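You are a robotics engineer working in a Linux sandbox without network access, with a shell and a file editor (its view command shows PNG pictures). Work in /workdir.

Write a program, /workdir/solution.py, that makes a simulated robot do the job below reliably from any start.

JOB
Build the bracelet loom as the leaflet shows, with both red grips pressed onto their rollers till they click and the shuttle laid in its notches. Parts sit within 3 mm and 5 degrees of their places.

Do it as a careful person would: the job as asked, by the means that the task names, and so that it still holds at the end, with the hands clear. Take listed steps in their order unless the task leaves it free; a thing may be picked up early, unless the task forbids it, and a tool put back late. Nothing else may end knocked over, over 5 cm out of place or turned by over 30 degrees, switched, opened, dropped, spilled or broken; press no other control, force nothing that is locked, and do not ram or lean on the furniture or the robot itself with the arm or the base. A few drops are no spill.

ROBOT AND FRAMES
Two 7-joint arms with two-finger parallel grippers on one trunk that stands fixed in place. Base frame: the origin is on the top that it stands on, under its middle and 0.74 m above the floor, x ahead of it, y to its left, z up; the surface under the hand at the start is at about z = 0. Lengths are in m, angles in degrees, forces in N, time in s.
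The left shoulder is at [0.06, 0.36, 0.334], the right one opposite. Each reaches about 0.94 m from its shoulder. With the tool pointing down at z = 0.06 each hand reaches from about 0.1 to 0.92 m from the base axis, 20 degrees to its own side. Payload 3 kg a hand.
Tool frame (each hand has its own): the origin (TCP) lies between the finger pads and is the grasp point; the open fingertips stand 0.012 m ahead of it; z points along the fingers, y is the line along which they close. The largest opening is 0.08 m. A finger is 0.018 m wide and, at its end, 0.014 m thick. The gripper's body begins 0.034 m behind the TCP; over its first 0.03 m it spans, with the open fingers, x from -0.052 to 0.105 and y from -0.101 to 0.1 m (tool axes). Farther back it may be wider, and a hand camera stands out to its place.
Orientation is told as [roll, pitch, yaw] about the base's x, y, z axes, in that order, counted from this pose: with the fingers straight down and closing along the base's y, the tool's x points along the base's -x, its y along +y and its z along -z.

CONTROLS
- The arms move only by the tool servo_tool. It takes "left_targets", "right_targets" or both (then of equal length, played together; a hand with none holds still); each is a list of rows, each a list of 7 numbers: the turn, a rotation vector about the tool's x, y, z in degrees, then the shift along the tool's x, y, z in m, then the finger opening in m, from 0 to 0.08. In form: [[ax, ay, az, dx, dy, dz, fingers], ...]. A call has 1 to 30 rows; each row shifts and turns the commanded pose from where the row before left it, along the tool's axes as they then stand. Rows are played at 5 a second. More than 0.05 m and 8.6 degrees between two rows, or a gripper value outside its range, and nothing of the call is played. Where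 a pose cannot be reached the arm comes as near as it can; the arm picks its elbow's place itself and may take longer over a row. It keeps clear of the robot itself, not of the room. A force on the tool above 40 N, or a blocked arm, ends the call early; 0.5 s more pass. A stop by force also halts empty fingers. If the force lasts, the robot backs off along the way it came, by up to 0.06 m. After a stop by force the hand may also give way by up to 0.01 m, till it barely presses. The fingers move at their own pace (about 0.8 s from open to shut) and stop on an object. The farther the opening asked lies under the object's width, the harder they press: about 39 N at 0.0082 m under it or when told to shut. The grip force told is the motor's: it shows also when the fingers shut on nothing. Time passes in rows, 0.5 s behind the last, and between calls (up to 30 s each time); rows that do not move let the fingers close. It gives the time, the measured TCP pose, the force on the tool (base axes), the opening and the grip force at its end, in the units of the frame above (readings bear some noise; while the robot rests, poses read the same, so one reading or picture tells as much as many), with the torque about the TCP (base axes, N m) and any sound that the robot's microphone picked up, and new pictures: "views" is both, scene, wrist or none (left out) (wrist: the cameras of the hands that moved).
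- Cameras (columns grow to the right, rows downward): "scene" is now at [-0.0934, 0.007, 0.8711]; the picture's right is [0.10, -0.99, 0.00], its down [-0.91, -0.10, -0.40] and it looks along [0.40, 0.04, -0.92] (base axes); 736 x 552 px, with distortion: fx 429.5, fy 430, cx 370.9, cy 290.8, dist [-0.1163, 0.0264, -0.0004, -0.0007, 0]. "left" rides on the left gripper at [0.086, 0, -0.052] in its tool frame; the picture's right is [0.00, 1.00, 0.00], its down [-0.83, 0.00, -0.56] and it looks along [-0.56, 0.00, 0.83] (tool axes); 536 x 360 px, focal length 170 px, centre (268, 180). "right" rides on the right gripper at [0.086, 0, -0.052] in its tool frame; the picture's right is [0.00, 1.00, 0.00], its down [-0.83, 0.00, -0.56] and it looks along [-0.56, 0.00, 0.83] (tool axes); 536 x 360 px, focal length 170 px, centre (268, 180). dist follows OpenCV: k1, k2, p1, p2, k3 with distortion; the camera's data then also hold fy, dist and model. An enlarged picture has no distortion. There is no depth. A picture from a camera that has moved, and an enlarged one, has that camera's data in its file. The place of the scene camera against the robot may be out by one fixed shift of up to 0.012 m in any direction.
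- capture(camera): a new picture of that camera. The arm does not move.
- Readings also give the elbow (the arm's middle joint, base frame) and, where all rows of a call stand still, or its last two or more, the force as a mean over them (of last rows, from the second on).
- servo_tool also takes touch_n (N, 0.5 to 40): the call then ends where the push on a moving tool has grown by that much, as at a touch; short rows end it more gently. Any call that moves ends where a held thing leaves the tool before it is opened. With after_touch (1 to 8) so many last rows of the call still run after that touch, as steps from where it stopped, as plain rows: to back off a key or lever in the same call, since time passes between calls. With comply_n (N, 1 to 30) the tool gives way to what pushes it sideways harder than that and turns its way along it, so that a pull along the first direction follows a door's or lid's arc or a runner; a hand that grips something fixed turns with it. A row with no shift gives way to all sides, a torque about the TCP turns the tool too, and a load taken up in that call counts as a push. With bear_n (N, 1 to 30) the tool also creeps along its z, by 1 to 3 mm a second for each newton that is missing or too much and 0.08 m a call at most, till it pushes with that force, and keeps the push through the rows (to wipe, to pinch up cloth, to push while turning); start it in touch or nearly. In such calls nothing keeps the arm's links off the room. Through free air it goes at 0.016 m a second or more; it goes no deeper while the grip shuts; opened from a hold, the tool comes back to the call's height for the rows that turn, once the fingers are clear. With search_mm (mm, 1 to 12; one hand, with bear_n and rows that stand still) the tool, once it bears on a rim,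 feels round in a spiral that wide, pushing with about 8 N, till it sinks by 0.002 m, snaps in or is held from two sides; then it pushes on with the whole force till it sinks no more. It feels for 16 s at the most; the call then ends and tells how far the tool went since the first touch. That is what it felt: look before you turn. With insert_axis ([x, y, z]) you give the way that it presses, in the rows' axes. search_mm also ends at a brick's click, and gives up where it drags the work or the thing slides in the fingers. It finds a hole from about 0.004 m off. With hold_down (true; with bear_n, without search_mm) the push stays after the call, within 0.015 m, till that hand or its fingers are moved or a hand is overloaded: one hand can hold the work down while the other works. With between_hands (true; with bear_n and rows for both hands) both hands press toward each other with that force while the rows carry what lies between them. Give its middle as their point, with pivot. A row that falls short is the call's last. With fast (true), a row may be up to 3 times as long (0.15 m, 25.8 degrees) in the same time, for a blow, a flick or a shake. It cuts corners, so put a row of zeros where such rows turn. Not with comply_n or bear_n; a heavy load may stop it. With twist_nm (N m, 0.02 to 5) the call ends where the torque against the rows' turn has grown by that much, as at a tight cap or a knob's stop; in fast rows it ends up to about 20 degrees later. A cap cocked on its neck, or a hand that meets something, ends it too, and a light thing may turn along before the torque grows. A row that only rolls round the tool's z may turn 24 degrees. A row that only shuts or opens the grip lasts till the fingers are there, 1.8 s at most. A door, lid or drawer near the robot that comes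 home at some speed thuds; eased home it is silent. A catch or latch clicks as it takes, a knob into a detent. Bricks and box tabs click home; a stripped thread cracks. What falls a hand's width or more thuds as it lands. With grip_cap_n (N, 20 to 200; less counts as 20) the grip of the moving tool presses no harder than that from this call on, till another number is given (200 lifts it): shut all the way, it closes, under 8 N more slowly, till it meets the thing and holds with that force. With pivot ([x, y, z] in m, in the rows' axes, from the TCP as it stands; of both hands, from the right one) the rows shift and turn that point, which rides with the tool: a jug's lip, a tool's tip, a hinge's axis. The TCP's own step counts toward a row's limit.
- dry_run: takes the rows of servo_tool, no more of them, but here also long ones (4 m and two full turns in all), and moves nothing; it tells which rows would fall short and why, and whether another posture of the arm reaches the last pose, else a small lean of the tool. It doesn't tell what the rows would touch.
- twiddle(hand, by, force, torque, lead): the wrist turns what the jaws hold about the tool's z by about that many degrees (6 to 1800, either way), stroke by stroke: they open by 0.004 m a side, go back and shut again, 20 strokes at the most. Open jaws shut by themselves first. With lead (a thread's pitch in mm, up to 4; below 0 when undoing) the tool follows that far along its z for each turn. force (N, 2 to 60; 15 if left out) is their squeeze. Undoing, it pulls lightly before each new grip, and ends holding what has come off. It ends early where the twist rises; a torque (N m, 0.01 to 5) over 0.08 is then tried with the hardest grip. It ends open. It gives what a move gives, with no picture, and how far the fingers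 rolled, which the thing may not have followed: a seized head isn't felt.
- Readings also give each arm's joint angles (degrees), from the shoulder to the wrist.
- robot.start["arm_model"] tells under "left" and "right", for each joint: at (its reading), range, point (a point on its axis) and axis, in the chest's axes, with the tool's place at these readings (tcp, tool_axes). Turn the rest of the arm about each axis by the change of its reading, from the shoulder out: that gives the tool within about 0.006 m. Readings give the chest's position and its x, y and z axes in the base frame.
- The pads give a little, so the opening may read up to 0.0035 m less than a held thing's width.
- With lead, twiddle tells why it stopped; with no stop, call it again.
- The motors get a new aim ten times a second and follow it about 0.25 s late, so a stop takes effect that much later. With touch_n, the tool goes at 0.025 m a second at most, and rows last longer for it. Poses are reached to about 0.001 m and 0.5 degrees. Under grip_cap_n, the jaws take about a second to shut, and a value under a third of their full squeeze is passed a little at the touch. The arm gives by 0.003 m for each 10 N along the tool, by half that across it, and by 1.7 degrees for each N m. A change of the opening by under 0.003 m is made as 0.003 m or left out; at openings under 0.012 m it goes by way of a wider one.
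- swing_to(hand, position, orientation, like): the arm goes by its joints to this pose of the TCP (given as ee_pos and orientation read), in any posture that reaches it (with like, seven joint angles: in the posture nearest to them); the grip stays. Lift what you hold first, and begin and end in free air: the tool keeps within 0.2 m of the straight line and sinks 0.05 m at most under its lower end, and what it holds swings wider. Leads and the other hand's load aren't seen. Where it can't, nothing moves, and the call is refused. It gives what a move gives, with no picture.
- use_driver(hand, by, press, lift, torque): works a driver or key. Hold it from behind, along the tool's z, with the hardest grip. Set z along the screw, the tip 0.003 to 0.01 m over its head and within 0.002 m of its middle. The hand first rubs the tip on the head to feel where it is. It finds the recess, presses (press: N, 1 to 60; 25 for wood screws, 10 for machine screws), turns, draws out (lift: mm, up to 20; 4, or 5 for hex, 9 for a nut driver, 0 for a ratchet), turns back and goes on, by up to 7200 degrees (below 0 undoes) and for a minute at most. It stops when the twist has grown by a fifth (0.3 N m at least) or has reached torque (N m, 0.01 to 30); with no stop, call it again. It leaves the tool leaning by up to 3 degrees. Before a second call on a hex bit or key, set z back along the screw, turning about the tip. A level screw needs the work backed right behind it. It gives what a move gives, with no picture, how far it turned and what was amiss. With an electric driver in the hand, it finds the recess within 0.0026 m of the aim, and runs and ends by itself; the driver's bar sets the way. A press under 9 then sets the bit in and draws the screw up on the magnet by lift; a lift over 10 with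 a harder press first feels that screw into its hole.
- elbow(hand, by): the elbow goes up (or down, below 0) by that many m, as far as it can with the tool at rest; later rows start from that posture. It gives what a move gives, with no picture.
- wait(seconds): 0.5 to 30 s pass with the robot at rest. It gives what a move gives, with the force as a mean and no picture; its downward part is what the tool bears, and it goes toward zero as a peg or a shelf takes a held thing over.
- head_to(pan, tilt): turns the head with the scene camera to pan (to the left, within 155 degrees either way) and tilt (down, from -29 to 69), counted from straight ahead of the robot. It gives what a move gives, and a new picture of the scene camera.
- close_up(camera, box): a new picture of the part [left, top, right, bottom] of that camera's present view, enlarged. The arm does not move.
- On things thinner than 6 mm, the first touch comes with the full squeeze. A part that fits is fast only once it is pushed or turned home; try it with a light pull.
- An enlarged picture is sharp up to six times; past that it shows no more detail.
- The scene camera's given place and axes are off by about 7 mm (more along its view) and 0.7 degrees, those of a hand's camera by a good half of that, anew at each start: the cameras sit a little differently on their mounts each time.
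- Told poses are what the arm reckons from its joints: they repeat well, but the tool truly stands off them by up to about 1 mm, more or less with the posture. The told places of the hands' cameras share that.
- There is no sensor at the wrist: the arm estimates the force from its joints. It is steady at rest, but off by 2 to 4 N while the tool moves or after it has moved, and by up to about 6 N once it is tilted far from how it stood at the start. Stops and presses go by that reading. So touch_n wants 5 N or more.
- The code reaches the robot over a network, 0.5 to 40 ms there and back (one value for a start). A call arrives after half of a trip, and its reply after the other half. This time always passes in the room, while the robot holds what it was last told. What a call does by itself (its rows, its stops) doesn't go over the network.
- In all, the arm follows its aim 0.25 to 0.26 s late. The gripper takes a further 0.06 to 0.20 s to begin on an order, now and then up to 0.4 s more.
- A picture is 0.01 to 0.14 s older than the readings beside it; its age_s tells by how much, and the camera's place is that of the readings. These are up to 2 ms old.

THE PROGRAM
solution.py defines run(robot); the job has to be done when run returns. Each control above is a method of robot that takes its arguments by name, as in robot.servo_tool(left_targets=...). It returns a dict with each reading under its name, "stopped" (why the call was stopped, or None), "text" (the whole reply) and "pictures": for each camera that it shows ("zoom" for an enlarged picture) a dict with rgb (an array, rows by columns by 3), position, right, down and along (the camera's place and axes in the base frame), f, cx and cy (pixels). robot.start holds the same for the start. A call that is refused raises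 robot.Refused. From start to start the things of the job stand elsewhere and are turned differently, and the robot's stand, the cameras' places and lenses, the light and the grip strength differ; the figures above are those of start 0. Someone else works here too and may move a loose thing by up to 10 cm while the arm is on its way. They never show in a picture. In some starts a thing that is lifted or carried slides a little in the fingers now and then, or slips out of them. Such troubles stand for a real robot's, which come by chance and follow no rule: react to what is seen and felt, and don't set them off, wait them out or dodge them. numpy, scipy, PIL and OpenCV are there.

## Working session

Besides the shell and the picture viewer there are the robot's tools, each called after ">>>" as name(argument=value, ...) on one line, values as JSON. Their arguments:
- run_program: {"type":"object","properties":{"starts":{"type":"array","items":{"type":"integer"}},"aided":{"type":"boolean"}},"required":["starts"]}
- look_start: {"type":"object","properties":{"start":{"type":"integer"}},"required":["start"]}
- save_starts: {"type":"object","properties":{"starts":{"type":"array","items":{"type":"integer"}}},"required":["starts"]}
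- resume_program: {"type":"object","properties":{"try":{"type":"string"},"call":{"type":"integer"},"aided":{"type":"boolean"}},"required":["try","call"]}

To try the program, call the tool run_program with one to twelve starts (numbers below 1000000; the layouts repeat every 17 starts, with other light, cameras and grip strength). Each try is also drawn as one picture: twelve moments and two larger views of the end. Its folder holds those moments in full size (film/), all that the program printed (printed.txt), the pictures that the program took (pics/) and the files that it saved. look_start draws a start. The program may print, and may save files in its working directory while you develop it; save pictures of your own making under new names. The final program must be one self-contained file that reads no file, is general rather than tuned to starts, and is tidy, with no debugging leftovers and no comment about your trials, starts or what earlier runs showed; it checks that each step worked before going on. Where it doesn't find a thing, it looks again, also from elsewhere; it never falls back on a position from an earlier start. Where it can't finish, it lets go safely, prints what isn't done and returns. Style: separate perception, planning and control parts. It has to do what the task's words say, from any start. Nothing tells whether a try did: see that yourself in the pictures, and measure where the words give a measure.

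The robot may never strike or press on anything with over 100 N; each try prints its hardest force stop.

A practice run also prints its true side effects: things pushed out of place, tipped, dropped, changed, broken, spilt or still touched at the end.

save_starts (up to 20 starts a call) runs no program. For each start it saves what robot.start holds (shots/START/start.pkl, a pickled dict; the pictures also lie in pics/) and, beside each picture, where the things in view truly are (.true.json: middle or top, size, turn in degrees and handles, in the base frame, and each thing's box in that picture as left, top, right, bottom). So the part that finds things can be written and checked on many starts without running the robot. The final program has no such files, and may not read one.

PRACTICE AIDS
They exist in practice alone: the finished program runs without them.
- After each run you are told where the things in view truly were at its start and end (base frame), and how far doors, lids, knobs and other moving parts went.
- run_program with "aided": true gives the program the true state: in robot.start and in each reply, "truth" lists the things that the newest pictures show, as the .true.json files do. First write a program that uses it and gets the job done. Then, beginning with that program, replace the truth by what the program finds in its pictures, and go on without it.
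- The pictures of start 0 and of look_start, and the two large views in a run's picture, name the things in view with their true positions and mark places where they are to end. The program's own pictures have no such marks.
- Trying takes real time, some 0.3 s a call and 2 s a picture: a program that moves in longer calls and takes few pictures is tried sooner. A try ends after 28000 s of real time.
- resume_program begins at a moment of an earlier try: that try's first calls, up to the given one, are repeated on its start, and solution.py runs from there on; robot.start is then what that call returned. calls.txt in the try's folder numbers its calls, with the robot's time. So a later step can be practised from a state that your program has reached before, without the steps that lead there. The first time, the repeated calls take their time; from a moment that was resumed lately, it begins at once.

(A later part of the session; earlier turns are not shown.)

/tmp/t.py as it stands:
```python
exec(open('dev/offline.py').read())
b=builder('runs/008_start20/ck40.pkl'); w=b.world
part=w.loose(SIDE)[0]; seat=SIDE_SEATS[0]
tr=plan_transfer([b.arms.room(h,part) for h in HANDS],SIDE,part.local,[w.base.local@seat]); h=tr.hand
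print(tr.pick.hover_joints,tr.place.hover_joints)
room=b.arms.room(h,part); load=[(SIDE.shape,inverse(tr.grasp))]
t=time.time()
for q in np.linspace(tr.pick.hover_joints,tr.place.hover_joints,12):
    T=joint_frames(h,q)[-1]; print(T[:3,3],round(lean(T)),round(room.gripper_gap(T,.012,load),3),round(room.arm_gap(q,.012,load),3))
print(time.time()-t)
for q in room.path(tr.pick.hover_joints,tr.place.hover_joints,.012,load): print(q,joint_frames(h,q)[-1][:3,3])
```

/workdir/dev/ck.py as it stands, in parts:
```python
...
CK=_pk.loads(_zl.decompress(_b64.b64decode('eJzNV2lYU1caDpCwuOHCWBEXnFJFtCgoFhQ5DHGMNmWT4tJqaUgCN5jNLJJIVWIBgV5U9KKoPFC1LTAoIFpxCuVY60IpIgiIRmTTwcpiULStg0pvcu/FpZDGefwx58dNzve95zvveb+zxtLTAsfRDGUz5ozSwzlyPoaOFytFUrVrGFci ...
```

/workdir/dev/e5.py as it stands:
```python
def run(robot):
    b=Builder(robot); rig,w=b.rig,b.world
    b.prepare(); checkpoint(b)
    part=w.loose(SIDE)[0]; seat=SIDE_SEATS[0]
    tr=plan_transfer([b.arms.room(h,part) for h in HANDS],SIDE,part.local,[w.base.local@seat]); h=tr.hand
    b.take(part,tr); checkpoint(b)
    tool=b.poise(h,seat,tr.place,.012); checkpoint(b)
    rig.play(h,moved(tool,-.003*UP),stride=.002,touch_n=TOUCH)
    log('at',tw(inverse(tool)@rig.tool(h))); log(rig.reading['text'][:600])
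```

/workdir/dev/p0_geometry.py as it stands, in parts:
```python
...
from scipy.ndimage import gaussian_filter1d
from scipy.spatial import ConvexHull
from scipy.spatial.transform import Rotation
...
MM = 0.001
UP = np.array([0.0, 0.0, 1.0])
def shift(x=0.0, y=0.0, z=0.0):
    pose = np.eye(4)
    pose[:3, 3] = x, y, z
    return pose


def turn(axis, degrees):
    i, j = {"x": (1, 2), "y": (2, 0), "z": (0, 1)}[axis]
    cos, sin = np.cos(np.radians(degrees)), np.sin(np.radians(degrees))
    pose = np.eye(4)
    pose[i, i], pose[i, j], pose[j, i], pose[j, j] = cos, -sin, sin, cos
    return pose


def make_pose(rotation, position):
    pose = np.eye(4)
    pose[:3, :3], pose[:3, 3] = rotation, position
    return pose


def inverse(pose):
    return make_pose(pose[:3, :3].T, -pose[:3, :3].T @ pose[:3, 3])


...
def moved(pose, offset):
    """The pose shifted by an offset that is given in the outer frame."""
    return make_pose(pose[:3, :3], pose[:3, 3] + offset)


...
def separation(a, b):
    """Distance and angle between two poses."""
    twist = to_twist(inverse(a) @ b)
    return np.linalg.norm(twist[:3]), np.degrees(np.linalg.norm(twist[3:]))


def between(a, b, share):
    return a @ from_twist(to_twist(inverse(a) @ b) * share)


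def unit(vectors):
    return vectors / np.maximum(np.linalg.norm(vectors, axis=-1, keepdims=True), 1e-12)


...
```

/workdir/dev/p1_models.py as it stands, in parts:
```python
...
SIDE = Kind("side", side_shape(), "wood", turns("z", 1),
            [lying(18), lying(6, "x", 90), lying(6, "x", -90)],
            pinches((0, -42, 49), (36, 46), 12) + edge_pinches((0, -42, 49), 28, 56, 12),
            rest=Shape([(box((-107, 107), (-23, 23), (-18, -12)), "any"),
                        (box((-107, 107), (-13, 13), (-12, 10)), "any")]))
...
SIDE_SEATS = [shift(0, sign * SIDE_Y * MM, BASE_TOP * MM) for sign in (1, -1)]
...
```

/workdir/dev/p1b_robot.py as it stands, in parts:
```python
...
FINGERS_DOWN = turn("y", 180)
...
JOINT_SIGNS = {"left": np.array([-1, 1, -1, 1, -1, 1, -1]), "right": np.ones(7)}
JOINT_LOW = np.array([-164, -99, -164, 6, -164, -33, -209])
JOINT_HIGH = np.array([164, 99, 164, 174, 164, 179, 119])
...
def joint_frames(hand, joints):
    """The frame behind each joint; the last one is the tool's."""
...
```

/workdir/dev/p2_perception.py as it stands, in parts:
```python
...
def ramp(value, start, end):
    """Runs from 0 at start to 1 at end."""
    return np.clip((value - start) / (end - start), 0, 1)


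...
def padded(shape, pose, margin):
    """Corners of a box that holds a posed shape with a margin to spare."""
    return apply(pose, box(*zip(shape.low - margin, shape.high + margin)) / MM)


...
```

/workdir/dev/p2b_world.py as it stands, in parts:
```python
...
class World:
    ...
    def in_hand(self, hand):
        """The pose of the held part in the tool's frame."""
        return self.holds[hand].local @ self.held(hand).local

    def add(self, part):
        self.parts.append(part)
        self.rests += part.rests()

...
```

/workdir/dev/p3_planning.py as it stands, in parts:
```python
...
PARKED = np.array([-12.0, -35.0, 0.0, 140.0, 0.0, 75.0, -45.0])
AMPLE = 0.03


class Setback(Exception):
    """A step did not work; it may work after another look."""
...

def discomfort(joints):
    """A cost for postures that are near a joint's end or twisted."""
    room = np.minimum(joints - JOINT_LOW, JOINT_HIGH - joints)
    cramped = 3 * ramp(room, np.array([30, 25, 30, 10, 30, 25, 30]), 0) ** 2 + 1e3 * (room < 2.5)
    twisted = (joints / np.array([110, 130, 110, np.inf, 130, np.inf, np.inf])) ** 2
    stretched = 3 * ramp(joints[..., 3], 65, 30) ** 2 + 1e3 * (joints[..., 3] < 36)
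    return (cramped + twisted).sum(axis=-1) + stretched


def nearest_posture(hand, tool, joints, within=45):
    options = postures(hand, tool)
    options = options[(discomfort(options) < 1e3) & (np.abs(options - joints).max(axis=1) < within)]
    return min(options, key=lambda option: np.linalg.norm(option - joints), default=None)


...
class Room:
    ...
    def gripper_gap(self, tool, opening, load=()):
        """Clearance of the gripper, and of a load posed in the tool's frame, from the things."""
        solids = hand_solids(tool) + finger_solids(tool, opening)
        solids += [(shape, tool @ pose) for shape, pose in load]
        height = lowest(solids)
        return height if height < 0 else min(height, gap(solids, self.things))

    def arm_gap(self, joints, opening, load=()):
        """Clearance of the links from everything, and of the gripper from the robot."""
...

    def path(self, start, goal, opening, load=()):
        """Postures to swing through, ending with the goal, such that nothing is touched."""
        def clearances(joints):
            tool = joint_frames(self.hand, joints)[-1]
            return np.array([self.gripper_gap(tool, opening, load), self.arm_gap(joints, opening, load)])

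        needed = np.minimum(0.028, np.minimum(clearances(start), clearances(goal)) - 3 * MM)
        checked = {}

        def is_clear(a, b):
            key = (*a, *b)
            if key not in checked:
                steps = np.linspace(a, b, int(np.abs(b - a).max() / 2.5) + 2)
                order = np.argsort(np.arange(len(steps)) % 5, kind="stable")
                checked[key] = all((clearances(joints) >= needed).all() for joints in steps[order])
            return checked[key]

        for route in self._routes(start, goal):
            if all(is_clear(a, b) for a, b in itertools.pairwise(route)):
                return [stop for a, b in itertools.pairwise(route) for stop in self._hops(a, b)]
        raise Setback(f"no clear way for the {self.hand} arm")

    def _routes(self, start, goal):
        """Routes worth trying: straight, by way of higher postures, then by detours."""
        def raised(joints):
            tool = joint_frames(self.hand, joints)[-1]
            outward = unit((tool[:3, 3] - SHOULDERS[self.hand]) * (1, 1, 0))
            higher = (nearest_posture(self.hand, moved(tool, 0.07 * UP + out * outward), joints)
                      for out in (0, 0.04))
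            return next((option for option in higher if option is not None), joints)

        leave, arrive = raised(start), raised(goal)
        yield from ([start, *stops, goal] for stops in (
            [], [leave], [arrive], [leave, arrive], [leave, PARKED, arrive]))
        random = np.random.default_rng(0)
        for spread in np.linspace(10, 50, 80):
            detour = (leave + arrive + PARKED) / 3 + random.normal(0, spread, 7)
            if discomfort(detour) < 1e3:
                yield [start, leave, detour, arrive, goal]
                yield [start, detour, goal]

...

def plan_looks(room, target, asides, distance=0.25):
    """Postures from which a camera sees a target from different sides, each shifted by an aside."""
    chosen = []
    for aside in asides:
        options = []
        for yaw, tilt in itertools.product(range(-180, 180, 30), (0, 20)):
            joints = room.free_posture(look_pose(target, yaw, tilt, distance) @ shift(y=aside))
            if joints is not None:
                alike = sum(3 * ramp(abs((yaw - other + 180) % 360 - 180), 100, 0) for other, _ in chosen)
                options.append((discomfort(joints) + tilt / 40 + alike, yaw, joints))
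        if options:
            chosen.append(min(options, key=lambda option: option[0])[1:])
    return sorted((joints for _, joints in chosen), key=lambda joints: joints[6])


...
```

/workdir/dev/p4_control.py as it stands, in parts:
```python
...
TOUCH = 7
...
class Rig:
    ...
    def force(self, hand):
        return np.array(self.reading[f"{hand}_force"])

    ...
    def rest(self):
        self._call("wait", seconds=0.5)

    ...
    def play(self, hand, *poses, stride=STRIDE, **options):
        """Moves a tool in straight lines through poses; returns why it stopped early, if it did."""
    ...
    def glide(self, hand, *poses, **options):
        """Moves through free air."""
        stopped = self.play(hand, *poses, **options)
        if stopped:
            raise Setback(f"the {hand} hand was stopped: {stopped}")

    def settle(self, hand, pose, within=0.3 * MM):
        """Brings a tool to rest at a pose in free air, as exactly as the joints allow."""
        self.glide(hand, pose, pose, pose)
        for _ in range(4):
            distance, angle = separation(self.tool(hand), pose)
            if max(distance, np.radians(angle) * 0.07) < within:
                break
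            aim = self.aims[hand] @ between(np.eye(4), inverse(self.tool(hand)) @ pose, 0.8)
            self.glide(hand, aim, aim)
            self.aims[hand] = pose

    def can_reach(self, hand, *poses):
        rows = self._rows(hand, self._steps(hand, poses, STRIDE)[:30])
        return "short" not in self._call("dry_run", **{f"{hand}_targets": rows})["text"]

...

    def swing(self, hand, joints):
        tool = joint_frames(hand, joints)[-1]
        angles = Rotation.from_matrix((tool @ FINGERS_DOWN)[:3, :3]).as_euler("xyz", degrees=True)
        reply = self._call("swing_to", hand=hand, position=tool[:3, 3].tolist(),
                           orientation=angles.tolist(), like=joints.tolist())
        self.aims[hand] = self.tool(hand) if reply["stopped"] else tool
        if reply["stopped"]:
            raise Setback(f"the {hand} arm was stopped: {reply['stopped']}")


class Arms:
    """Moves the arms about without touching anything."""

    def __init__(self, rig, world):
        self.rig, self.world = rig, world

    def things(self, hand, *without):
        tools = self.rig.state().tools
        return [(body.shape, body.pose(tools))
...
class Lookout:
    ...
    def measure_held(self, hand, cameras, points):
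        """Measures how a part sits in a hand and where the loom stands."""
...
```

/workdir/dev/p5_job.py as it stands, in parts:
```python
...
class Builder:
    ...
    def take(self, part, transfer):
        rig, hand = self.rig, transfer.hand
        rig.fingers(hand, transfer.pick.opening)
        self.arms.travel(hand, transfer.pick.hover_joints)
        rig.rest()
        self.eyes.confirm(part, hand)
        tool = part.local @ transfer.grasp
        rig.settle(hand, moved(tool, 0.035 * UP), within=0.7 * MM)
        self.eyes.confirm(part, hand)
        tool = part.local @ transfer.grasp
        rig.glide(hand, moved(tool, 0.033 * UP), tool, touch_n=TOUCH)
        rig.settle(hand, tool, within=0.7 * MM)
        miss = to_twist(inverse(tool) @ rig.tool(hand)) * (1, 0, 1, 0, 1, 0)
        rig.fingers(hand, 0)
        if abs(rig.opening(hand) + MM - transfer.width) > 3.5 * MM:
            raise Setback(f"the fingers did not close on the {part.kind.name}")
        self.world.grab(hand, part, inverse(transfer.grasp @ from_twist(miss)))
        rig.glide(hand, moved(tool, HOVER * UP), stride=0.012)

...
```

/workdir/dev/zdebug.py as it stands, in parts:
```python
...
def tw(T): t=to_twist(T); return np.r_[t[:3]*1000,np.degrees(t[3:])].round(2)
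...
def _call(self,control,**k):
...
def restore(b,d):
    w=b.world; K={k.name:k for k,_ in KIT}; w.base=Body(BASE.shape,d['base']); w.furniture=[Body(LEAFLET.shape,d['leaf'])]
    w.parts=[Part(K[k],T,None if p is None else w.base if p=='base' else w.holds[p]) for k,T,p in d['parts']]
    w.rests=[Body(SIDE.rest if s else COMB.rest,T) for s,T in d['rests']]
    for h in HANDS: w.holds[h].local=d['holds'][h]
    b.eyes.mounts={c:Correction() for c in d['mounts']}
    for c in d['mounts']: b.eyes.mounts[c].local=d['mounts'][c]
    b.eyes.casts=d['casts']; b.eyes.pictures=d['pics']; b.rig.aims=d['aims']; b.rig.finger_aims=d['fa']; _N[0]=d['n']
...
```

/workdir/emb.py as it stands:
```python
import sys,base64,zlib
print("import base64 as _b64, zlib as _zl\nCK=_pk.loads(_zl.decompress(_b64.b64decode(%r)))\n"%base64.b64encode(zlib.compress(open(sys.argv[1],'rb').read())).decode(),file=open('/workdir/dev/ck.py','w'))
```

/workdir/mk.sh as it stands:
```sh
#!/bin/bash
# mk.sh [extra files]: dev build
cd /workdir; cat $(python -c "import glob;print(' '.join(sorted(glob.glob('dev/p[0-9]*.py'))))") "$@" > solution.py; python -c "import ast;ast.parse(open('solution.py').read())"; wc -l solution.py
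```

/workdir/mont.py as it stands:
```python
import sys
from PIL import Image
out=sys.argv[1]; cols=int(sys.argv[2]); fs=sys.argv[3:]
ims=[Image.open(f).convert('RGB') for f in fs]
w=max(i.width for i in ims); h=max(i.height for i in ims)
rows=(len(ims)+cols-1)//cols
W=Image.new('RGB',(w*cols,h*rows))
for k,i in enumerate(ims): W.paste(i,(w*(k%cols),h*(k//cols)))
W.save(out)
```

```bash
cd /workdir; python - <<'E'
p='/workdir/dev/p3_planning.py'; s=open(p).read()
a=s.index("    def path(self, start"); b=s.index("def plan_looks")
s=s[:a]+'''    def path(self, start, goal, opening, load=()):
        """Postures to swing through, ending with the goal, such that nothing is touched."""
        def clearances(joints):
            tool = joint_frames(self.hand, joints)[-1]
            return np.array([self.gripper_gap(tool, opening, load), self.arm_gap(joints, opening, load)])

        def is_clear(a, b):
            steps = np.linspace(stops[a], stops[b], int(np.abs(stops[b] - stops[a]).max() / 2) + 3)
            places = np.array([joint_frames(self.hand, joints)[-1][:3, 3] for joints in steps])
            bulge = np.linalg.norm(places - np.linspace(places[0], places[-1], len(steps)), axis=1)
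            needed = np.minimum(needs.get(a, ROOMY), needs.get(b, ROOMY))
            return (bulge.max() < 0.14 and places[:, 2].min() > places[[0, -1], 2].min() - 0.03
                    and all((clearances(joints) >= needed).all() for joints in steps[1:-1]))

        stops = np.array([start, goal, *(joints for joints in self._stopovers(start, goal)
                                         if (clearances(joints) >= ROOMY).all())])
        needs = {end: np.minimum(ROOMY, clearances(stops[end]) - 4 * MM) for end in (0, 1)}
        tools = np.array([joint_frames(self.hand, joints)[-1] for joints in stops])
        costs = (0.7 + np.linalg.norm(stops[:, None] - stops, axis=-1) / 100
                 + np.linalg.norm(tools[:, None, :3, 3] - tools[:, :3, 3], axis=-1) / 0.2)
        cleared = set()
        for _ in range(400):
            lengths, before = dijkstra(costs, indices=1, return_predecessors=True)
            if np.isinf(lengths[0]):
                break
            route = [0]
            while route[-1] != 1:
                route.append(before[route[-1]])
            for a, b in itertools.pairwise(route):
                if (a, b) not in cleared and not is_clear(a, b):
                    costs[a, b] = costs[b, a] = np.inf
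                    break
                cleared.add((a, b))
            else:
                return stops[route[1:]]
        raise Setback(f"no clear way for the {self.hand} arm")

    def _stopovers(self, start, goal):
        """Postures above and beside the straight way between two postures, and on the way to parking."""
        yield PARKED
        for a, b, count in ((start, goal, 6), (start, PARKED, 3), (goal, PARKED, 3)):
            ends = [joint_frames(self.hand, joints)[-1][:3, 3] for joints in (a, b)]
            for joints, place in zip(np.linspace(a, b, count), np.linspace(*ends, count)):
                tool = make_pose(joint_frames(self.hand, joints)[-1][:3, :3], place)
                inward = unit(np.r_[CLEARING - place[:2], 0])
                for up, aside in ((0.04, 0), (0.1, 0), (0.04, 0.05), (0.12, 0.09)):
                    stop = nearest_posture(self.hand, moved(tool, up * UP + aside * inward), joints)
                    if stop is not None:
                        yield stop


'''+s[b:]
s=s.replace("AMPLE = 0.03\n","AMPLE = 0.03\nROOMY = np.array([0.028, 0.02])\nCLEARING = np.array([0.42, 0.0])\n")
a=s.index("def discomfort"); b=s.index("def nearest_posture")
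s=s[:a]+'''def discomfort(joints):
    """A cost for postures that are near a joint's end, twisted, stretched or folded up."""
    room = np.minimum(joints - JOINT_LOW, JOINT_HIGH - joints)
    cramped = 3 * ramp(room, np.array([30, 25, 30, 10, 30, 15, 30]), 0) ** 2 + 1e3 * (room < 2.5)
    twisted = (joints / np.array([110, 130, 110, np.inf, 130, np.inf, np.inf])) ** 2
    elbow = joints[..., 3]
    stretched = 3 * ramp(elbow, 65, 30) ** 2 + 1e3 * (elbow < 36)
    folded = 3 * ramp(elbow - 9 * ramp(abs(joints[..., 2]), 60, 10), 160, 168)
    return (cramped + twisted).sum(axis=-1) + stretched + folded


'''+s[b:]
open(p,'w').write(s)
p='/workdir/dev/p1b_robot.py'; s=open(p).read()
s=s.replace("-164, -33, -209","-164, -10, -209")
open(p,'w').write(s)
p='/workdir/dev/p0_geometry.py'; s=open(p).read()
s=s.replace("from scipy.spatial import","from scipy.sparse.csgraph import dijkstra\nfrom scipy.spatial import")
open(p,'w').write(s)
p='/workdir/dev/p4_control.py'; s=open(p).read()
a=s.index("    def settle("); b=s.index("    def can_reach")
s=s[:a]+'''    def settle(self, hand, pose):
        """Brings a tool to rest at a pose in free air, as exactly as the joints allow."""
        self.glide(hand, pose, pose, pose)
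        for _ in range(2):
            distance, angle = separation(self.tool(hand), pose)
            if distance < 1.0 * MM and angle < 0.6:
                break
            self.aims[hand] = between(self.aims[hand], self.tool(hand), 0.6)
            self.glide(hand, pose, pose)

'''+s[b:]
a=s.index("    def swing("); b=s.index("class Arms")
s=s[:a]+'''    def swing(self, hand, joints):
        """Turns the joints evenly to a posture; where that is refused, leads the tool the same way."""
        tool = joint_frames(hand, joints)[-1]
        angles = Rotation.from_matrix((tool @ FINGERS_DOWN)[:3, :3]).as_euler("xyz", degrees=True)
        try:
            reply = self._call("swing_to", hand=hand, position=tool[:3, 3].tolist(),
                               orientation=angles.tolist(), like=joints.tolist())
        except Setback:
            count = int(np.abs(joints - self.joints(hand)).max() / 6) + 3
            way = np.linspace(self.joints(hand), joints, count)[1:]
            self.glide(hand, *(joint_frames(hand, step)[-1] for step in way))
            return
        self.aims[hand] = self.tool(hand) if reply["stopped"] else tool
        if reply["stopped"]:
            raise Setback(f"the {hand} arm was stopped: {reply['stopped']}")


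'''+s[b:]
open(p,'w').write(s)
p='/workdir/dev/p5_job.py'; s=open(p).read()
s=s.replace(", within=0.7 * MM","")
open(p,'w').write(s)
E
sed -i 's/^for q in room.path/t=time.time()\nfor q in room.path/' /tmp/t.py; echo 'print(time.time()-t)' >> /tmp/t.py; python /tmp/t.py | tail -7
python emb.py runs/008_start20/ck40.pkl; sed -i 's/b.prepare(); checkpoint(b)/restore(b,CK)/' dev/e5.py; ./mk.sh dev/zdebug.py dev/ck.py dev/e5.py
```

```text
[0.253 0.1   0.128] 12 0.03 0.03
[0.221 0.084 0.128] 13 0.03 0.03
[0.189 0.071 0.128] 15 0.03 0.025
0.020455360412597656
[ -1.636 -18.169   2.72  165.351  16.273  41.977  31.   ] [0.373 0.337 0.165]
[ 42.995  -9.665  27.301 163.059  -6.538  38.132 -29.   ] [0.189 0.071 0.128]
0.18323779106140137
1666 solution.py
```

>>> resume_program(try="008_start20", call=40)

```text
start 20: the program ran to its end; ended at 84 s after 26 calls; force stops 0; side effects: loom side is still touched; picture: runs/013_start20/film.png
truly, at the start (base frame, m): loom base middle [0.233, 0.06, 0.011], turned 76.0 degrees; loom side middle [0.418, 0.403, 0.04], turned -100.0 degrees; warp roller middle [0.413, -0.329, 0.013], turned -80.0 degrees; warp comb middle [0.322, -0.223, 0.022], turned -86.0 degrees; loom side middle [0.482, 0.392, 0.04], turned -100.0 degrees; warp roller middle [0.301, -0.42, 0.013], turned -70.0 degrees; warp comb middle [0.372, -0.219, 0.022], turned -86.0 degrees; heddle middle [0.427, -0.216, 0.042], turned -86.0 degrees; shuttle middle [0.243, 0.286, 0.009], turned 146.0 degrees; roller grip middle [0.414, -0.086, 0.011], turned 111.0 degrees; roller grip middle [0.341, -0.499, 0.011], turned -50.0 degrees; leaflet middle [0.634, 0.05, 0.133], turned -90.0 degrees; parts rest middle [0.375, -0.219, 0.009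], turned -86.0 degrees; parts rest middle [0.45, 0.397, 0.014], turned -100.0 degrees
truly, at the end (base frame, m): loom base middle [0.233, 0.06, 0.011], turned 76.0 degrees; loom side middle [0.189, 0.072, 0.044], turned 76.0 degrees; warp roller middle [0.413, -0.329, 0.013], turned -80.0 degrees; warp comb middle [0.322, -0.223, 0.022], turned -86.0 degrees; loom side middle [0.482, 0.392, 0.04], turned -100.0 degrees; warp roller middle [0.301, -0.42, 0.013], turned -70.0 degrees; warp comb middle [0.372, -0.219, 0.022], turned -86.0 degrees; heddle middle [0.427, -0.216, 0.042], turned -86.0 degrees; shuttle middle [0.243, 0.286, 0.009], turned 146.0 degrees; roller grip middle [0.414, -0.086, 0.011], turned 111.0 degrees; roller grip middle [0.341, -0.499, 0.011], turned -50.0 degrees; parts rest middle [0.375, -0.219, 0.009], turned -86.0 degrees; leaflet middle [0.634, 0.05, 0.133], turned -90.0 degrees; parts rest middle [0.45, 0.397, 0.014], turned -100.0 degrees
```

```bash
cd /workdir; grep -v " view " $(ls -d runs/* | tail -1)/log.txt | cut -c1-250 | head -40; head -3 $(ls -d runs/* | tail -1)/calls.txt
```

```text
  #41 t56.1 servo_tool left 2  [0.4185, 0.436, 0.4134] [0.2, 0.0, -32.9] F [0.7, 0.0, -0.5] M [0.19, 0.02, -0.05] g 0.0347   
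  #42 t57.0 servo_tool left 2  [0.4185, 0.436, 0.4134] [0.2, 0.0, -32.9] F [0.8, 0.0, -0.5] M [0.18, 0.01, -0.05] g 0.0347   
  #43 t60.0 swing_to left 0  [0.4192, 0.4031, 0.1242] [-0.2, 15.1, 80.4] F [0.7, 2.2, 0.3] M [-0.21, 0.02, -0.05] g 0.0347 dq2  
confirm side 0.99 [-0.06 -1.72  0.    0.    0.   -0.05]
  #46 t62.5 servo_tool left 4  [0.4172, 0.4036, 0.0891] [-0.1, 15.1, 80.3] F [0.9, 0.8, 1.7] M [0.03, -0.03, -0.21] g 0.0347   
confirm side 0.98 [-0.13 -0.23  0.    0.    0.   -0.02]
  #48 t64.7 servo_tool left 3 {'touch_n': 7} [0.4176, 0.4037, 0.0541] [-0.1, 15.1, 80.3] F [-0.2, 1.0, 0.8] M [-0.11, -0.04, 0.14] g 0.0347   
  #49 t65.8 servo_tool left 3  [0.4176, 0.4038, 0.0543] [-0.1, 15.1, 80.3] F [-0.2, 1.0, 0.9] M [-0.1, -0.03, 0.14] g 0.0347   
  #50 t67.1 servo_tool left 2  [0.4176, 0.4038, 0.0543] [-0.1, 15.1, 80.3] F [-0.1, 0.9, 1.0] M [-0.13, -0.01, 0.09] g 0.0119   
  #51 t68.0 servo_tool left 2  [0.4176, 0.4038, 0.0543] [-0.1, 15.1, 80.3] F [0.0, 1.0, 0.9] M [-0.08, -0.02, 0.1] g 0.0119   
  #52 t69.8 servo_tool left 6  [0.4174, 0.404, 0.1241] [-0.1, 15.1, 80.3] F [2.1, 1.0, -3.0] M [-0.16, 0.2, -0.06] g 0.0119   
CHECKPOINT 52
  #53 t71.1 swing_to left 0  [0.3709, 0.3365, 0.1646] [-1.6, 12.6, 43.0] F [1.2, 1.6, -2.0] M [-0.09, 0.14, 0.03] g 0.0119 dq0  
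  #54 t73.2 swing_to left 0  [0.189, 0.0713, 0.1279] [0.1, 15.0, -104.3] F [0.4, 1.5, -2.0] M [0.02, 0.19, 0.04] g 0.0119 dq0  
  #55 t76.3 swing_to right 0  [0.3409, 0.0166, 0.1979] [-0.2, -35.0, 160.2] F [1.0, -1.0, 0.6] M [0.12, 0.19, 0.0] g 0.0801 dq2  
held [0.951 0.908 0.969 0.968] hold [ 0.3   1.1  -0.89  0.04  0.01  0.05] base [-0.18 -0.69 -0.44 -0.    0.    0.01] play [-0.09 -0.48 -1.21]
  #59 t79.0 servo_tool left 4  [0.1889, 0.071, 0.0807] [0.2, 15.0, -104.1] F [-0.4, 1.3, 0.5] M [-0.14, -0.05, -0.08] g 0.0119   
poise err [-0.19  0.1   0.18 -0.17 -0.09  0.09]
held [0.957 0.915 0.973 0.899] hold [ 0.34  1.12 -0.73  0.07 -0.01  0.07] base [-0.32 -0.63 -0.25  0.    0.03 -0.09] play [ 0.31 -0.48 -1.75]
  #62 t80.5 servo_tool left 3  [0.1887, 0.0712, 0.072] [0.2, 15.0, -104.0] F [-0.4, 1.7, 0.5] M [-0.18, -0.07, -0.1] g 0.0119   
poise err [ 0.23 -0.75  0.33 -0.1  -0.08 -0.08]
held [0.961 0.926 0.972 0.85 ] hold [ 0.02  1.15 -0.67  0.04 -0.01  0.07] base [ 0.05  0.21 -0.41  0.    0.06  0.05] play [ 0.18 -0.68 -1.62]
  #65 t81.9 servo_tool left 3  [0.1888, 0.0714, 0.0709] [0.2, 15.0, -104.0] F [-0.6, 1.9, -0.1] M [-0.21, -0.07, -0.14] g 0.0119   
poise err [ 0.11 -0.47  0.38 -0.14 -0.06 -0.02]
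CHECKPOINT 65
  #66 t84.4 servo_tool left 9 {'touch_n': 7} [0.1893, 0.0711, 0.0579] [0.1, 15.0, -104.1] F [1.0, 1.1, -0.8] M [-0.26, 0.12, 0.03] g 0.0119  STOP stopped in row 9 (left hand): the force on the tool changed by as much as was asked; the commanded pose 
at [ 0.21  0.09 -0.63 -0.06 -0.06  0.07]
time_s: 84.4
left_ee_pos: [0.1893, 0.0711, 0.0579]
left_orientation: [0.1, 15.0, -104.1]
left_force: [1.0, 1.1, -0.8]
left_ft_torque: [-0.26, 0.12, 0.03]
left_finger_gap: 0.0119
left_grasp_force: 28.1
left_joint angles: [39.1, 7.6, 25.5, 160.8, -29.2, 27.1, -11.5]
left_elbow: [0.1269, 0.2599, 0.6369]
right_ee_pos: [0.3411, 0.0162, 0.198]
right_orientation: [-0.2, -35.0, 160.1]
right_force: [1.0, -1.0, 0.5]
right_ft_torque: [0.14, 0.2, 0.0]
1 1.2 s servo_tool
2 2.3 s servo_tool
3 4.5 s swing_to
```

```bash
cd /workdir; R=runs/013_start20; ls $R; python mont.py /tmp/a.png 2 $R/o001.jpg $R/o002.jpg $R/o007.jpg $R/o008.jpg
```

```text
calls.txt
ck52.pkl
ck65.pkl
film
film.png
log.txt
o001.jpg
o002.jpg
o003.jpg
o004.jpg
o005.jpg
o006.jpg
o007.jpg
o008.jpg
pics
printed.txt
solution.py
views.pkl
```

View /tmp/a.png

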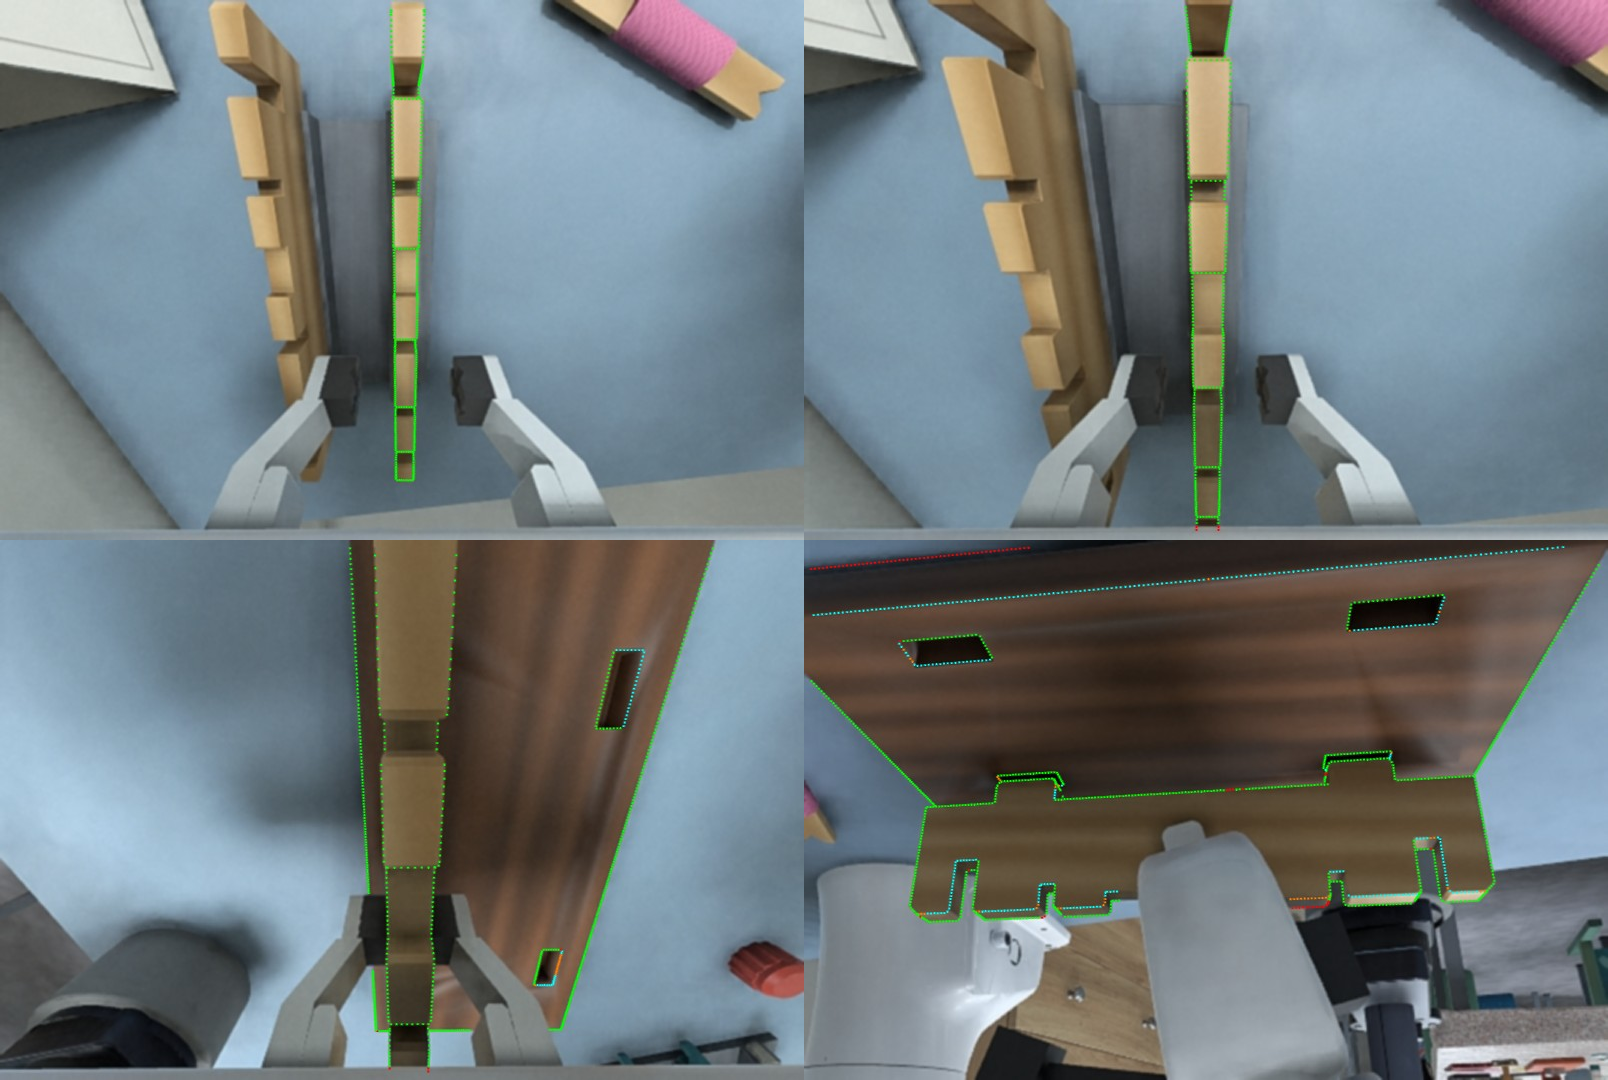

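```bash
cd /workdir; python emb.py runs/013_start20/ck65.pkl; cat > dev/e6.py <<'E'
def run(robot):
    b=Builder(robot); restore(b,CK); rig,w=b.rig,b.world; h='left'; seat=SIDE_SEATS[0]
    for dx,dy,yaw,how in ((0,.7,0,'w'),(0,-.7,0,'w'),(0,1.5,0,'w'),(0,-1.5,0,'s'),(0,0,.8,'w'),(0,0,.8,'s'),(0,1,-.8,'w'),(1.5,0,0,'w'),(2.5,1,0,'w')):
        S=w.base.local@seat; tool=S@inverse(w.in_hand(h))
        def at(x=0,y=0,z=0,a=0): return S@shift((dx+x)*MM,(dy+y)*MM,z*MM)@turn('z',yaw+a)@inverse(w.in_hand(h))
        def where(): return tw(inverse(S)@rig.tool(h)@w.in_hand(h))
        rig.settle(h,at(z=15)); s0=where()
        rig.play(h,at(z=-3),stride=.002,touch_n=TOUCH); print((dx,dy,yaw,how),s0[[0,1,5]],'->',where(),rig.force(h))
        if where()[2]>2:
            t0=rig.reading['time_s']
            if how=='w':
                P=rig.tool(h)@w.in_hand(h)
                ps=[P@shift(0,y*MM,0)@turn('z',a)@inverse(w.in_hand(h)) for y,a in ((1,0),(-1,0),(0,.7),(0,-.7),(2,0),(0,0),(-2,0),(0,1.3),(0,0),(0,-1.3),(0,0))]
                r=rig.play(h,*ps,bear_n=5,insert_axis=(-rig.tool(h)[2,:3]).tolist())
            else: r=rig.play(h,*[rig.aims[h]]*2,bear_n=10,search_mm=3,insert_axis=(-rig.tool(h)[2,:3]).tolist())
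            print('    ',r,round(rig.reading['time_s']-t0,1),where(),rig.force(h))
        rig.play(h,moved(rig.aims[h],UP*(tool[2,3]+.016-rig.aims[h][2,3])),stride=.005); rig.rest(); B=w.base.local
        b.eyes.measure_held(h,[h,'right'],padded(SIDE.shape,S,.03)); print('     base',tw(inverse(B)@w.base.local)[[0,1,5]],'hold',tw(w.holds[h].local))
E
./mk.sh dev/zdebug.py dev/ck.py dev/e6.py
```

```text
1675 solution.py
```

>>> resume_program(try="013_start20", call=65)

```text
start 20: the program ran to its end; ended at 152 s after 62 calls; force stops 0; side effects: loom side is still touched; picture: runs/014_start20/film.png
truly, at the start (base frame, m): loom base middle [0.233, 0.06, 0.011], turned 76.0 degrees; loom side middle [0.418, 0.403, 0.04], turned -100.0 degrees; warp roller middle [0.413, -0.329, 0.013], turned -80.0 degrees; warp comb middle [0.322, -0.223, 0.022], turned -86.0 degrees; loom side middle [0.482, 0.392, 0.04], turned -100.0 degrees; warp roller middle [0.301, -0.42, 0.013], turned -70.0 degrees; warp comb middle [0.372, -0.219, 0.022], turned -86.0 degrees; heddle middle [0.427, -0.216, 0.042], turned -86.0 degrees; shuttle middle [0.243, 0.286, 0.009], turned 146.0 degrees; roller grip middle [0.414, -0.086, 0.011], turned 111.0 degrees; roller grip middle [0.341, -0.499, 0.011], turned -50.0 degrees; leaflet middle [0.634, 0.05, 0.133], turned -90.0 degrees; parts rest middle [0.375, -0.219, 0.009], turned -86.0 degrees; parts rest middle [0.45, 0.397, 0.014], turned -100.0 degrees
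truly, at the end (base frame, m): loom base middle [0.231, 0.062, 0.011], turned 76.0 degrees; loom side middle [0.187, 0.076, 0.058], turned 76.0 degrees; warp roller middle [0.413, -0.329, 0.013], turned -80.0 degrees; warp comb middle [0.322, -0.223, 0.022], turned -86.0 degrees; loom side middle [0.482, 0.392, 0.04], turned -100.0 degrees; warp roller middle [0.301, -0.42, 0.013], turned -70.0 degrees; warp comb middle [0.372, -0.219, 0.022], turned -86.0 degrees; heddle middle [0.427, -0.216, 0.042], turned -86.0 degrees; shuttle middle [0.243, 0.286, 0.009], turned 146.0 degrees; roller grip middle [0.414, -0.086, 0.011], turned 111.0 degrees; roller grip middle [0.341, -0.499, 0.011], turned -50.0 degrees; parts rest middle [0.375, -0.219, 0.009], turned -86.0 degrees; leaflet middle [0.634, 0.05, 0.133], turned -90.0 degrees; parts rest middle [0.45, 0.397, 0.014], turned -100.0 degrees
(0, 0.7, 0, 'w') [ 0.23  0.51 -0.01] -> [-0.28  0.36  0.67 -0.14 -0.04 -0.01] [-0.6  2.3  3.4]
     base [-0.07  0.34 -0.02] hold [ 0.07  1.11 -0.83  0.02 -0.03  0.08]
(0, -0.7, 0, 'w') [ 0.32 -0.42 -0.01] -> [ 0.09 -0.69  0.95 -0.14  0.08 -0.01] [ 1.2 -0.4  0.9]
     base [ 0.16  0.12 -0.03] hold [ 0.05  1.2  -0.71 -0.03  0.08  0.06]
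(0, 1.5, 0, 'w') [-0.13  1.95 -0.03] -> [ 0.18  1.93 12.68  0.27  0.05 -0.03] [ 0.4  1.4 -1. ]
     None 2.7 [-0.14  0.81 11.78  0.07  0.15 -0.09] [3.3 1.6 2.7]
     base [-0.09  0.4  -0.14] hold [ 0.18  1.14 -0.8  -0.12  0.45 -0.02]
(0, -1.5, 0, 's') [ 0.6  -1.55  0.08] -> [-0.51 -1.34  0.83 -0.11  0.06  0.08] [-0.2  1.1  0.6]
     base [ 0.15 -0.44  0.03] hold [ 0.06  1.19 -0.83 -0.11  0.61  0.05]
(0, 0, 0.8, 'w') [-0.19 -0.36  0.51] -> [-0.7  -0.34  0.93  0.19  0.01  0.56] [-0.2  0.5  0.8]
     base [-0.1   0.25  0.27] hold [ 0.17  1.18 -0.7  -0.17  0.62  0.2 ]
(0, 0, 0.8, 's') [0.19 0.84 1.05] -> [ 0.12  0.38 12.53  0.26 -0.08  1.05] [0.8 0.5 0.7]
     stopped in row 2 (left hand): it sank and bears again, or is held from two sides; the commanded pose is now the measured one 6.6 [-1.4  -0.12  0.44  0.16  1.52 -0.28] [0.7 0.5 1.4]
     base [ 0.14  0.16 -0.09] hold [ 0.32  1.2  -1.06 -0.18  2.18  0.07]
(0, 1, -0.8, 'w') [ 0.02  0.77 -0.59] -> [-0.3   0.39 12.48  0.02 -0.14 -0.59] [ 0.1  0.6 -1.5]
     None 2.8 [-0.2  -0.27  9.78 -0.17  0.26 -0.53] [2.  1.5 0.1]
     base [-0.24  0.07  0.18] hold [ 0.37  1.13 -1.2  -0.07  1.36 -0.05]
(1.5, 0, 0, 'w') [ 1.56  0.9  -0.31] -> [ 2.    0.81  3.3   0.23 -0.3  -0.31] [ 0.3  0.  -1.2]
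     None 2.8 [ 1.75  0.82  1.    0.13 -0.1  -0.53] [0.4 3.7 4.7]
     base [ 1.14  1.37 -0.32] hold [ 0.12  1.18 -1.2  -0.03  1.3  -0.03]
(2.5, 1, 0, 'w') [2.42 1.49 0.28] -> [ 2.67  1.54 12.94  0.14 -0.18  0.18] [0.3 1.  1.1]
     None 2.7 [ 2.23  1.04 12.84 -0.05  0.02 -0.17] [1.5 2.6 4.3]
     base [ 0.12 -0.13 -0.03] hold [ 0.49  1.19 -1.2  -0.13  1.35  0.07]
```

```bash
cd /workdir; R=$(ls -d runs/* | tail -1); cat $R/printed.txt; grep "bear_n" $R/log.txt | cut -c1-600
```

```text
(0, 0.7, 0, 'w') [ 0.23  0.51 -0.01] -> [-0.28  0.36  0.67 -0.14 -0.04 -0.01] [-0.6  2.3  3.4]
     base [-0.07  0.34 -0.02] hold [ 0.07  1.11 -0.83  0.02 -0.03  0.08]
(0, -0.7, 0, 'w') [ 0.32 -0.42 -0.01] -> [ 0.09 -0.69  0.95 -0.14  0.08 -0.01] [ 1.2 -0.4  0.9]
     base [ 0.16  0.12 -0.03] hold [ 0.05  1.2  -0.71 -0.03  0.08  0.06]
(0, 1.5, 0, 'w') [-0.13  1.95 -0.03] -> [ 0.18  1.93 12.68  0.27  0.05 -0.03] [ 0.4  1.4 -1. ]
     None 2.7 [-0.14  0.81 11.78  0.07  0.15 -0.09] [3.3 1.6 2.7]
     base [-0.09  0.4  -0.14] hold [ 0.18  1.14 -0.8  -0.12  0.45 -0.02]
(0, -1.5, 0, 's') [ 0.6  -1.55  0.08] -> [-0.51 -1.34  0.83 -0.11  0.06  0.08] [-0.2  1.1  0.6]
     base [ 0.15 -0.44  0.03] hold [ 0.06  1.19 -0.83 -0.11  0.61  0.05]
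(0, 0, 0.8, 'w') [-0.19 -0.36  0.51] -> [-0.7  -0.34  0.93  0.19  0.01  0.56] [-0.2  0.5  0.8]
     base [-0.1   0.25  0.27] hold [ 0.17  1.18 -0.7  -0.17  0.62  0.2 ]
(0, 0, 0.8, 's') [0.19 0.84 1.05] -> [ 0.12  0.38 12.53  0.26 -0.08  1.05] [0.8 0.5 0.7]
     stopped in row 2 (left hand): it sank and bears again, or is held from two sides; the commanded pose is now the measured one 6.6 [-1.4  -0.12  0.44  0.16  1.52 -0.28] [0.7 0.5 1.4]
     base [ 0.14  0.16 -0.09] hold [ 0.32  1.2  -1.06 -0.18  2.18  0.07]
(0, 1, -0.8, 'w') [ 0.02  0.77 -0.59] -> [-0.3   0.39 12.48  0.02 -0.14 -0.59] [ 0.1  0.6 -1.5]
     None 2.8 [-0.2  -0.27  9.78 -0.17  0.26 -0.53] [2.  1.5 0.1]
     base [-0.24  0.07  0.18] hold [ 0.37  1.13 -1.2  -0.07  1.36 -0.05]
(1.5, 0, 0, 'w') [ 1.56  0.9  -0.31] -> [ 2.    0.81  3.3   0.23 -0.3  -0.31] [ 0.3  0.  -1.2]
     None 2.8 [ 1.75  0.82  1.    0.13 -0.1  -0.53] [0.4 3.7 4.7]
     base [ 1.14  1.37 -0.32] hold [ 0.12  1.18 -1.2  -0.03  1.3  -0.03]
(2.5, 1, 0, 'w') [2.42 1.49 0.28] -> [ 2.67  1.54 12.94  0.14 -0.18  0.18] [0.3 1.  1.1]
     None 2.7 [ 2.23  1.04 12.84 -0.05  0.02 -0.17] [1.5 2.6 4.3]
     base [ 0.12 -0.13 -0.03] hold [ 0.49  1.19 -1.2  -0.13  1.35  0.07]
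  #80 t99.6 servo_tool left 11 {'bear_n': 5, 'insert_axis': [-0.2571327931546961, 0.005059910198875542, 0.9663628324771414]} [0.188, 0.0715, 0.0691] [-0.1, 14.8, -104.2] F [3.3, 1.6, 2.7] M [-0.11, -0.1, -0.07] g 0.0119   
  #101 t125.2 servo_tool left 2 {'bear_n': 10, 'search_mm': 3, 'insert_axis': [-0.2503800040544413, 0.006758890684336855, 0.9681240473030379]} [0.1886, 0.0706, 0.0578] [-0.3, 12.9, -104.1] F [0.7, 0.5, 1.4] M [-0.09, 0.12, 0.0] g 0.0119  STOP stopped in row 2 (left hand): it sank and bears again, or is held from two sides; the commanded pose is now the measured one {'the left tool went since the first touch': [0.0004, -0.0005, -0.0114], 'stopped in row 2 (left hand)': 'it sank and bears again, or is held from two sides; the commanded pose is now the measured one'}
  #108 t133.2 servo_tool left 11 {'bear_n': 5, 'insert_axis': [-0.22495105434386486, 0.00340118624559424, 0.9743641285893616]} [0.1885, 0.0712, 0.0667] [0.0, 12.6, -104.5] F [2.0, 1.5, 0.1] M [0.04, -0.34, 0.17] g 0.0119   
  #115 t141.6 servo_tool left 11 {'bear_n': 5, 'insert_axis': [-0.2419218955996676, 0.0050804333285620895, 0.9702824257022576]} [0.1879, 0.0727, 0.0578] [-0.2, 13.8, -104.5] F [0.4, 3.7, 4.7] M [-0.29, 0.04, 0.0] g 0.0119   
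  #123 t149.9 servo_tool left 11 {'bear_n': 5, 'insert_axis': [-0.24022804247726365, 0.0033884328602018926, 0.9707105676411965]} [0.1868, 0.0753, 0.0696] [0.0, 13.7, -104.4] F [1.5, 2.6, 4.3] M [-0.12, 0.12, -0.06] g 0.0119   
```

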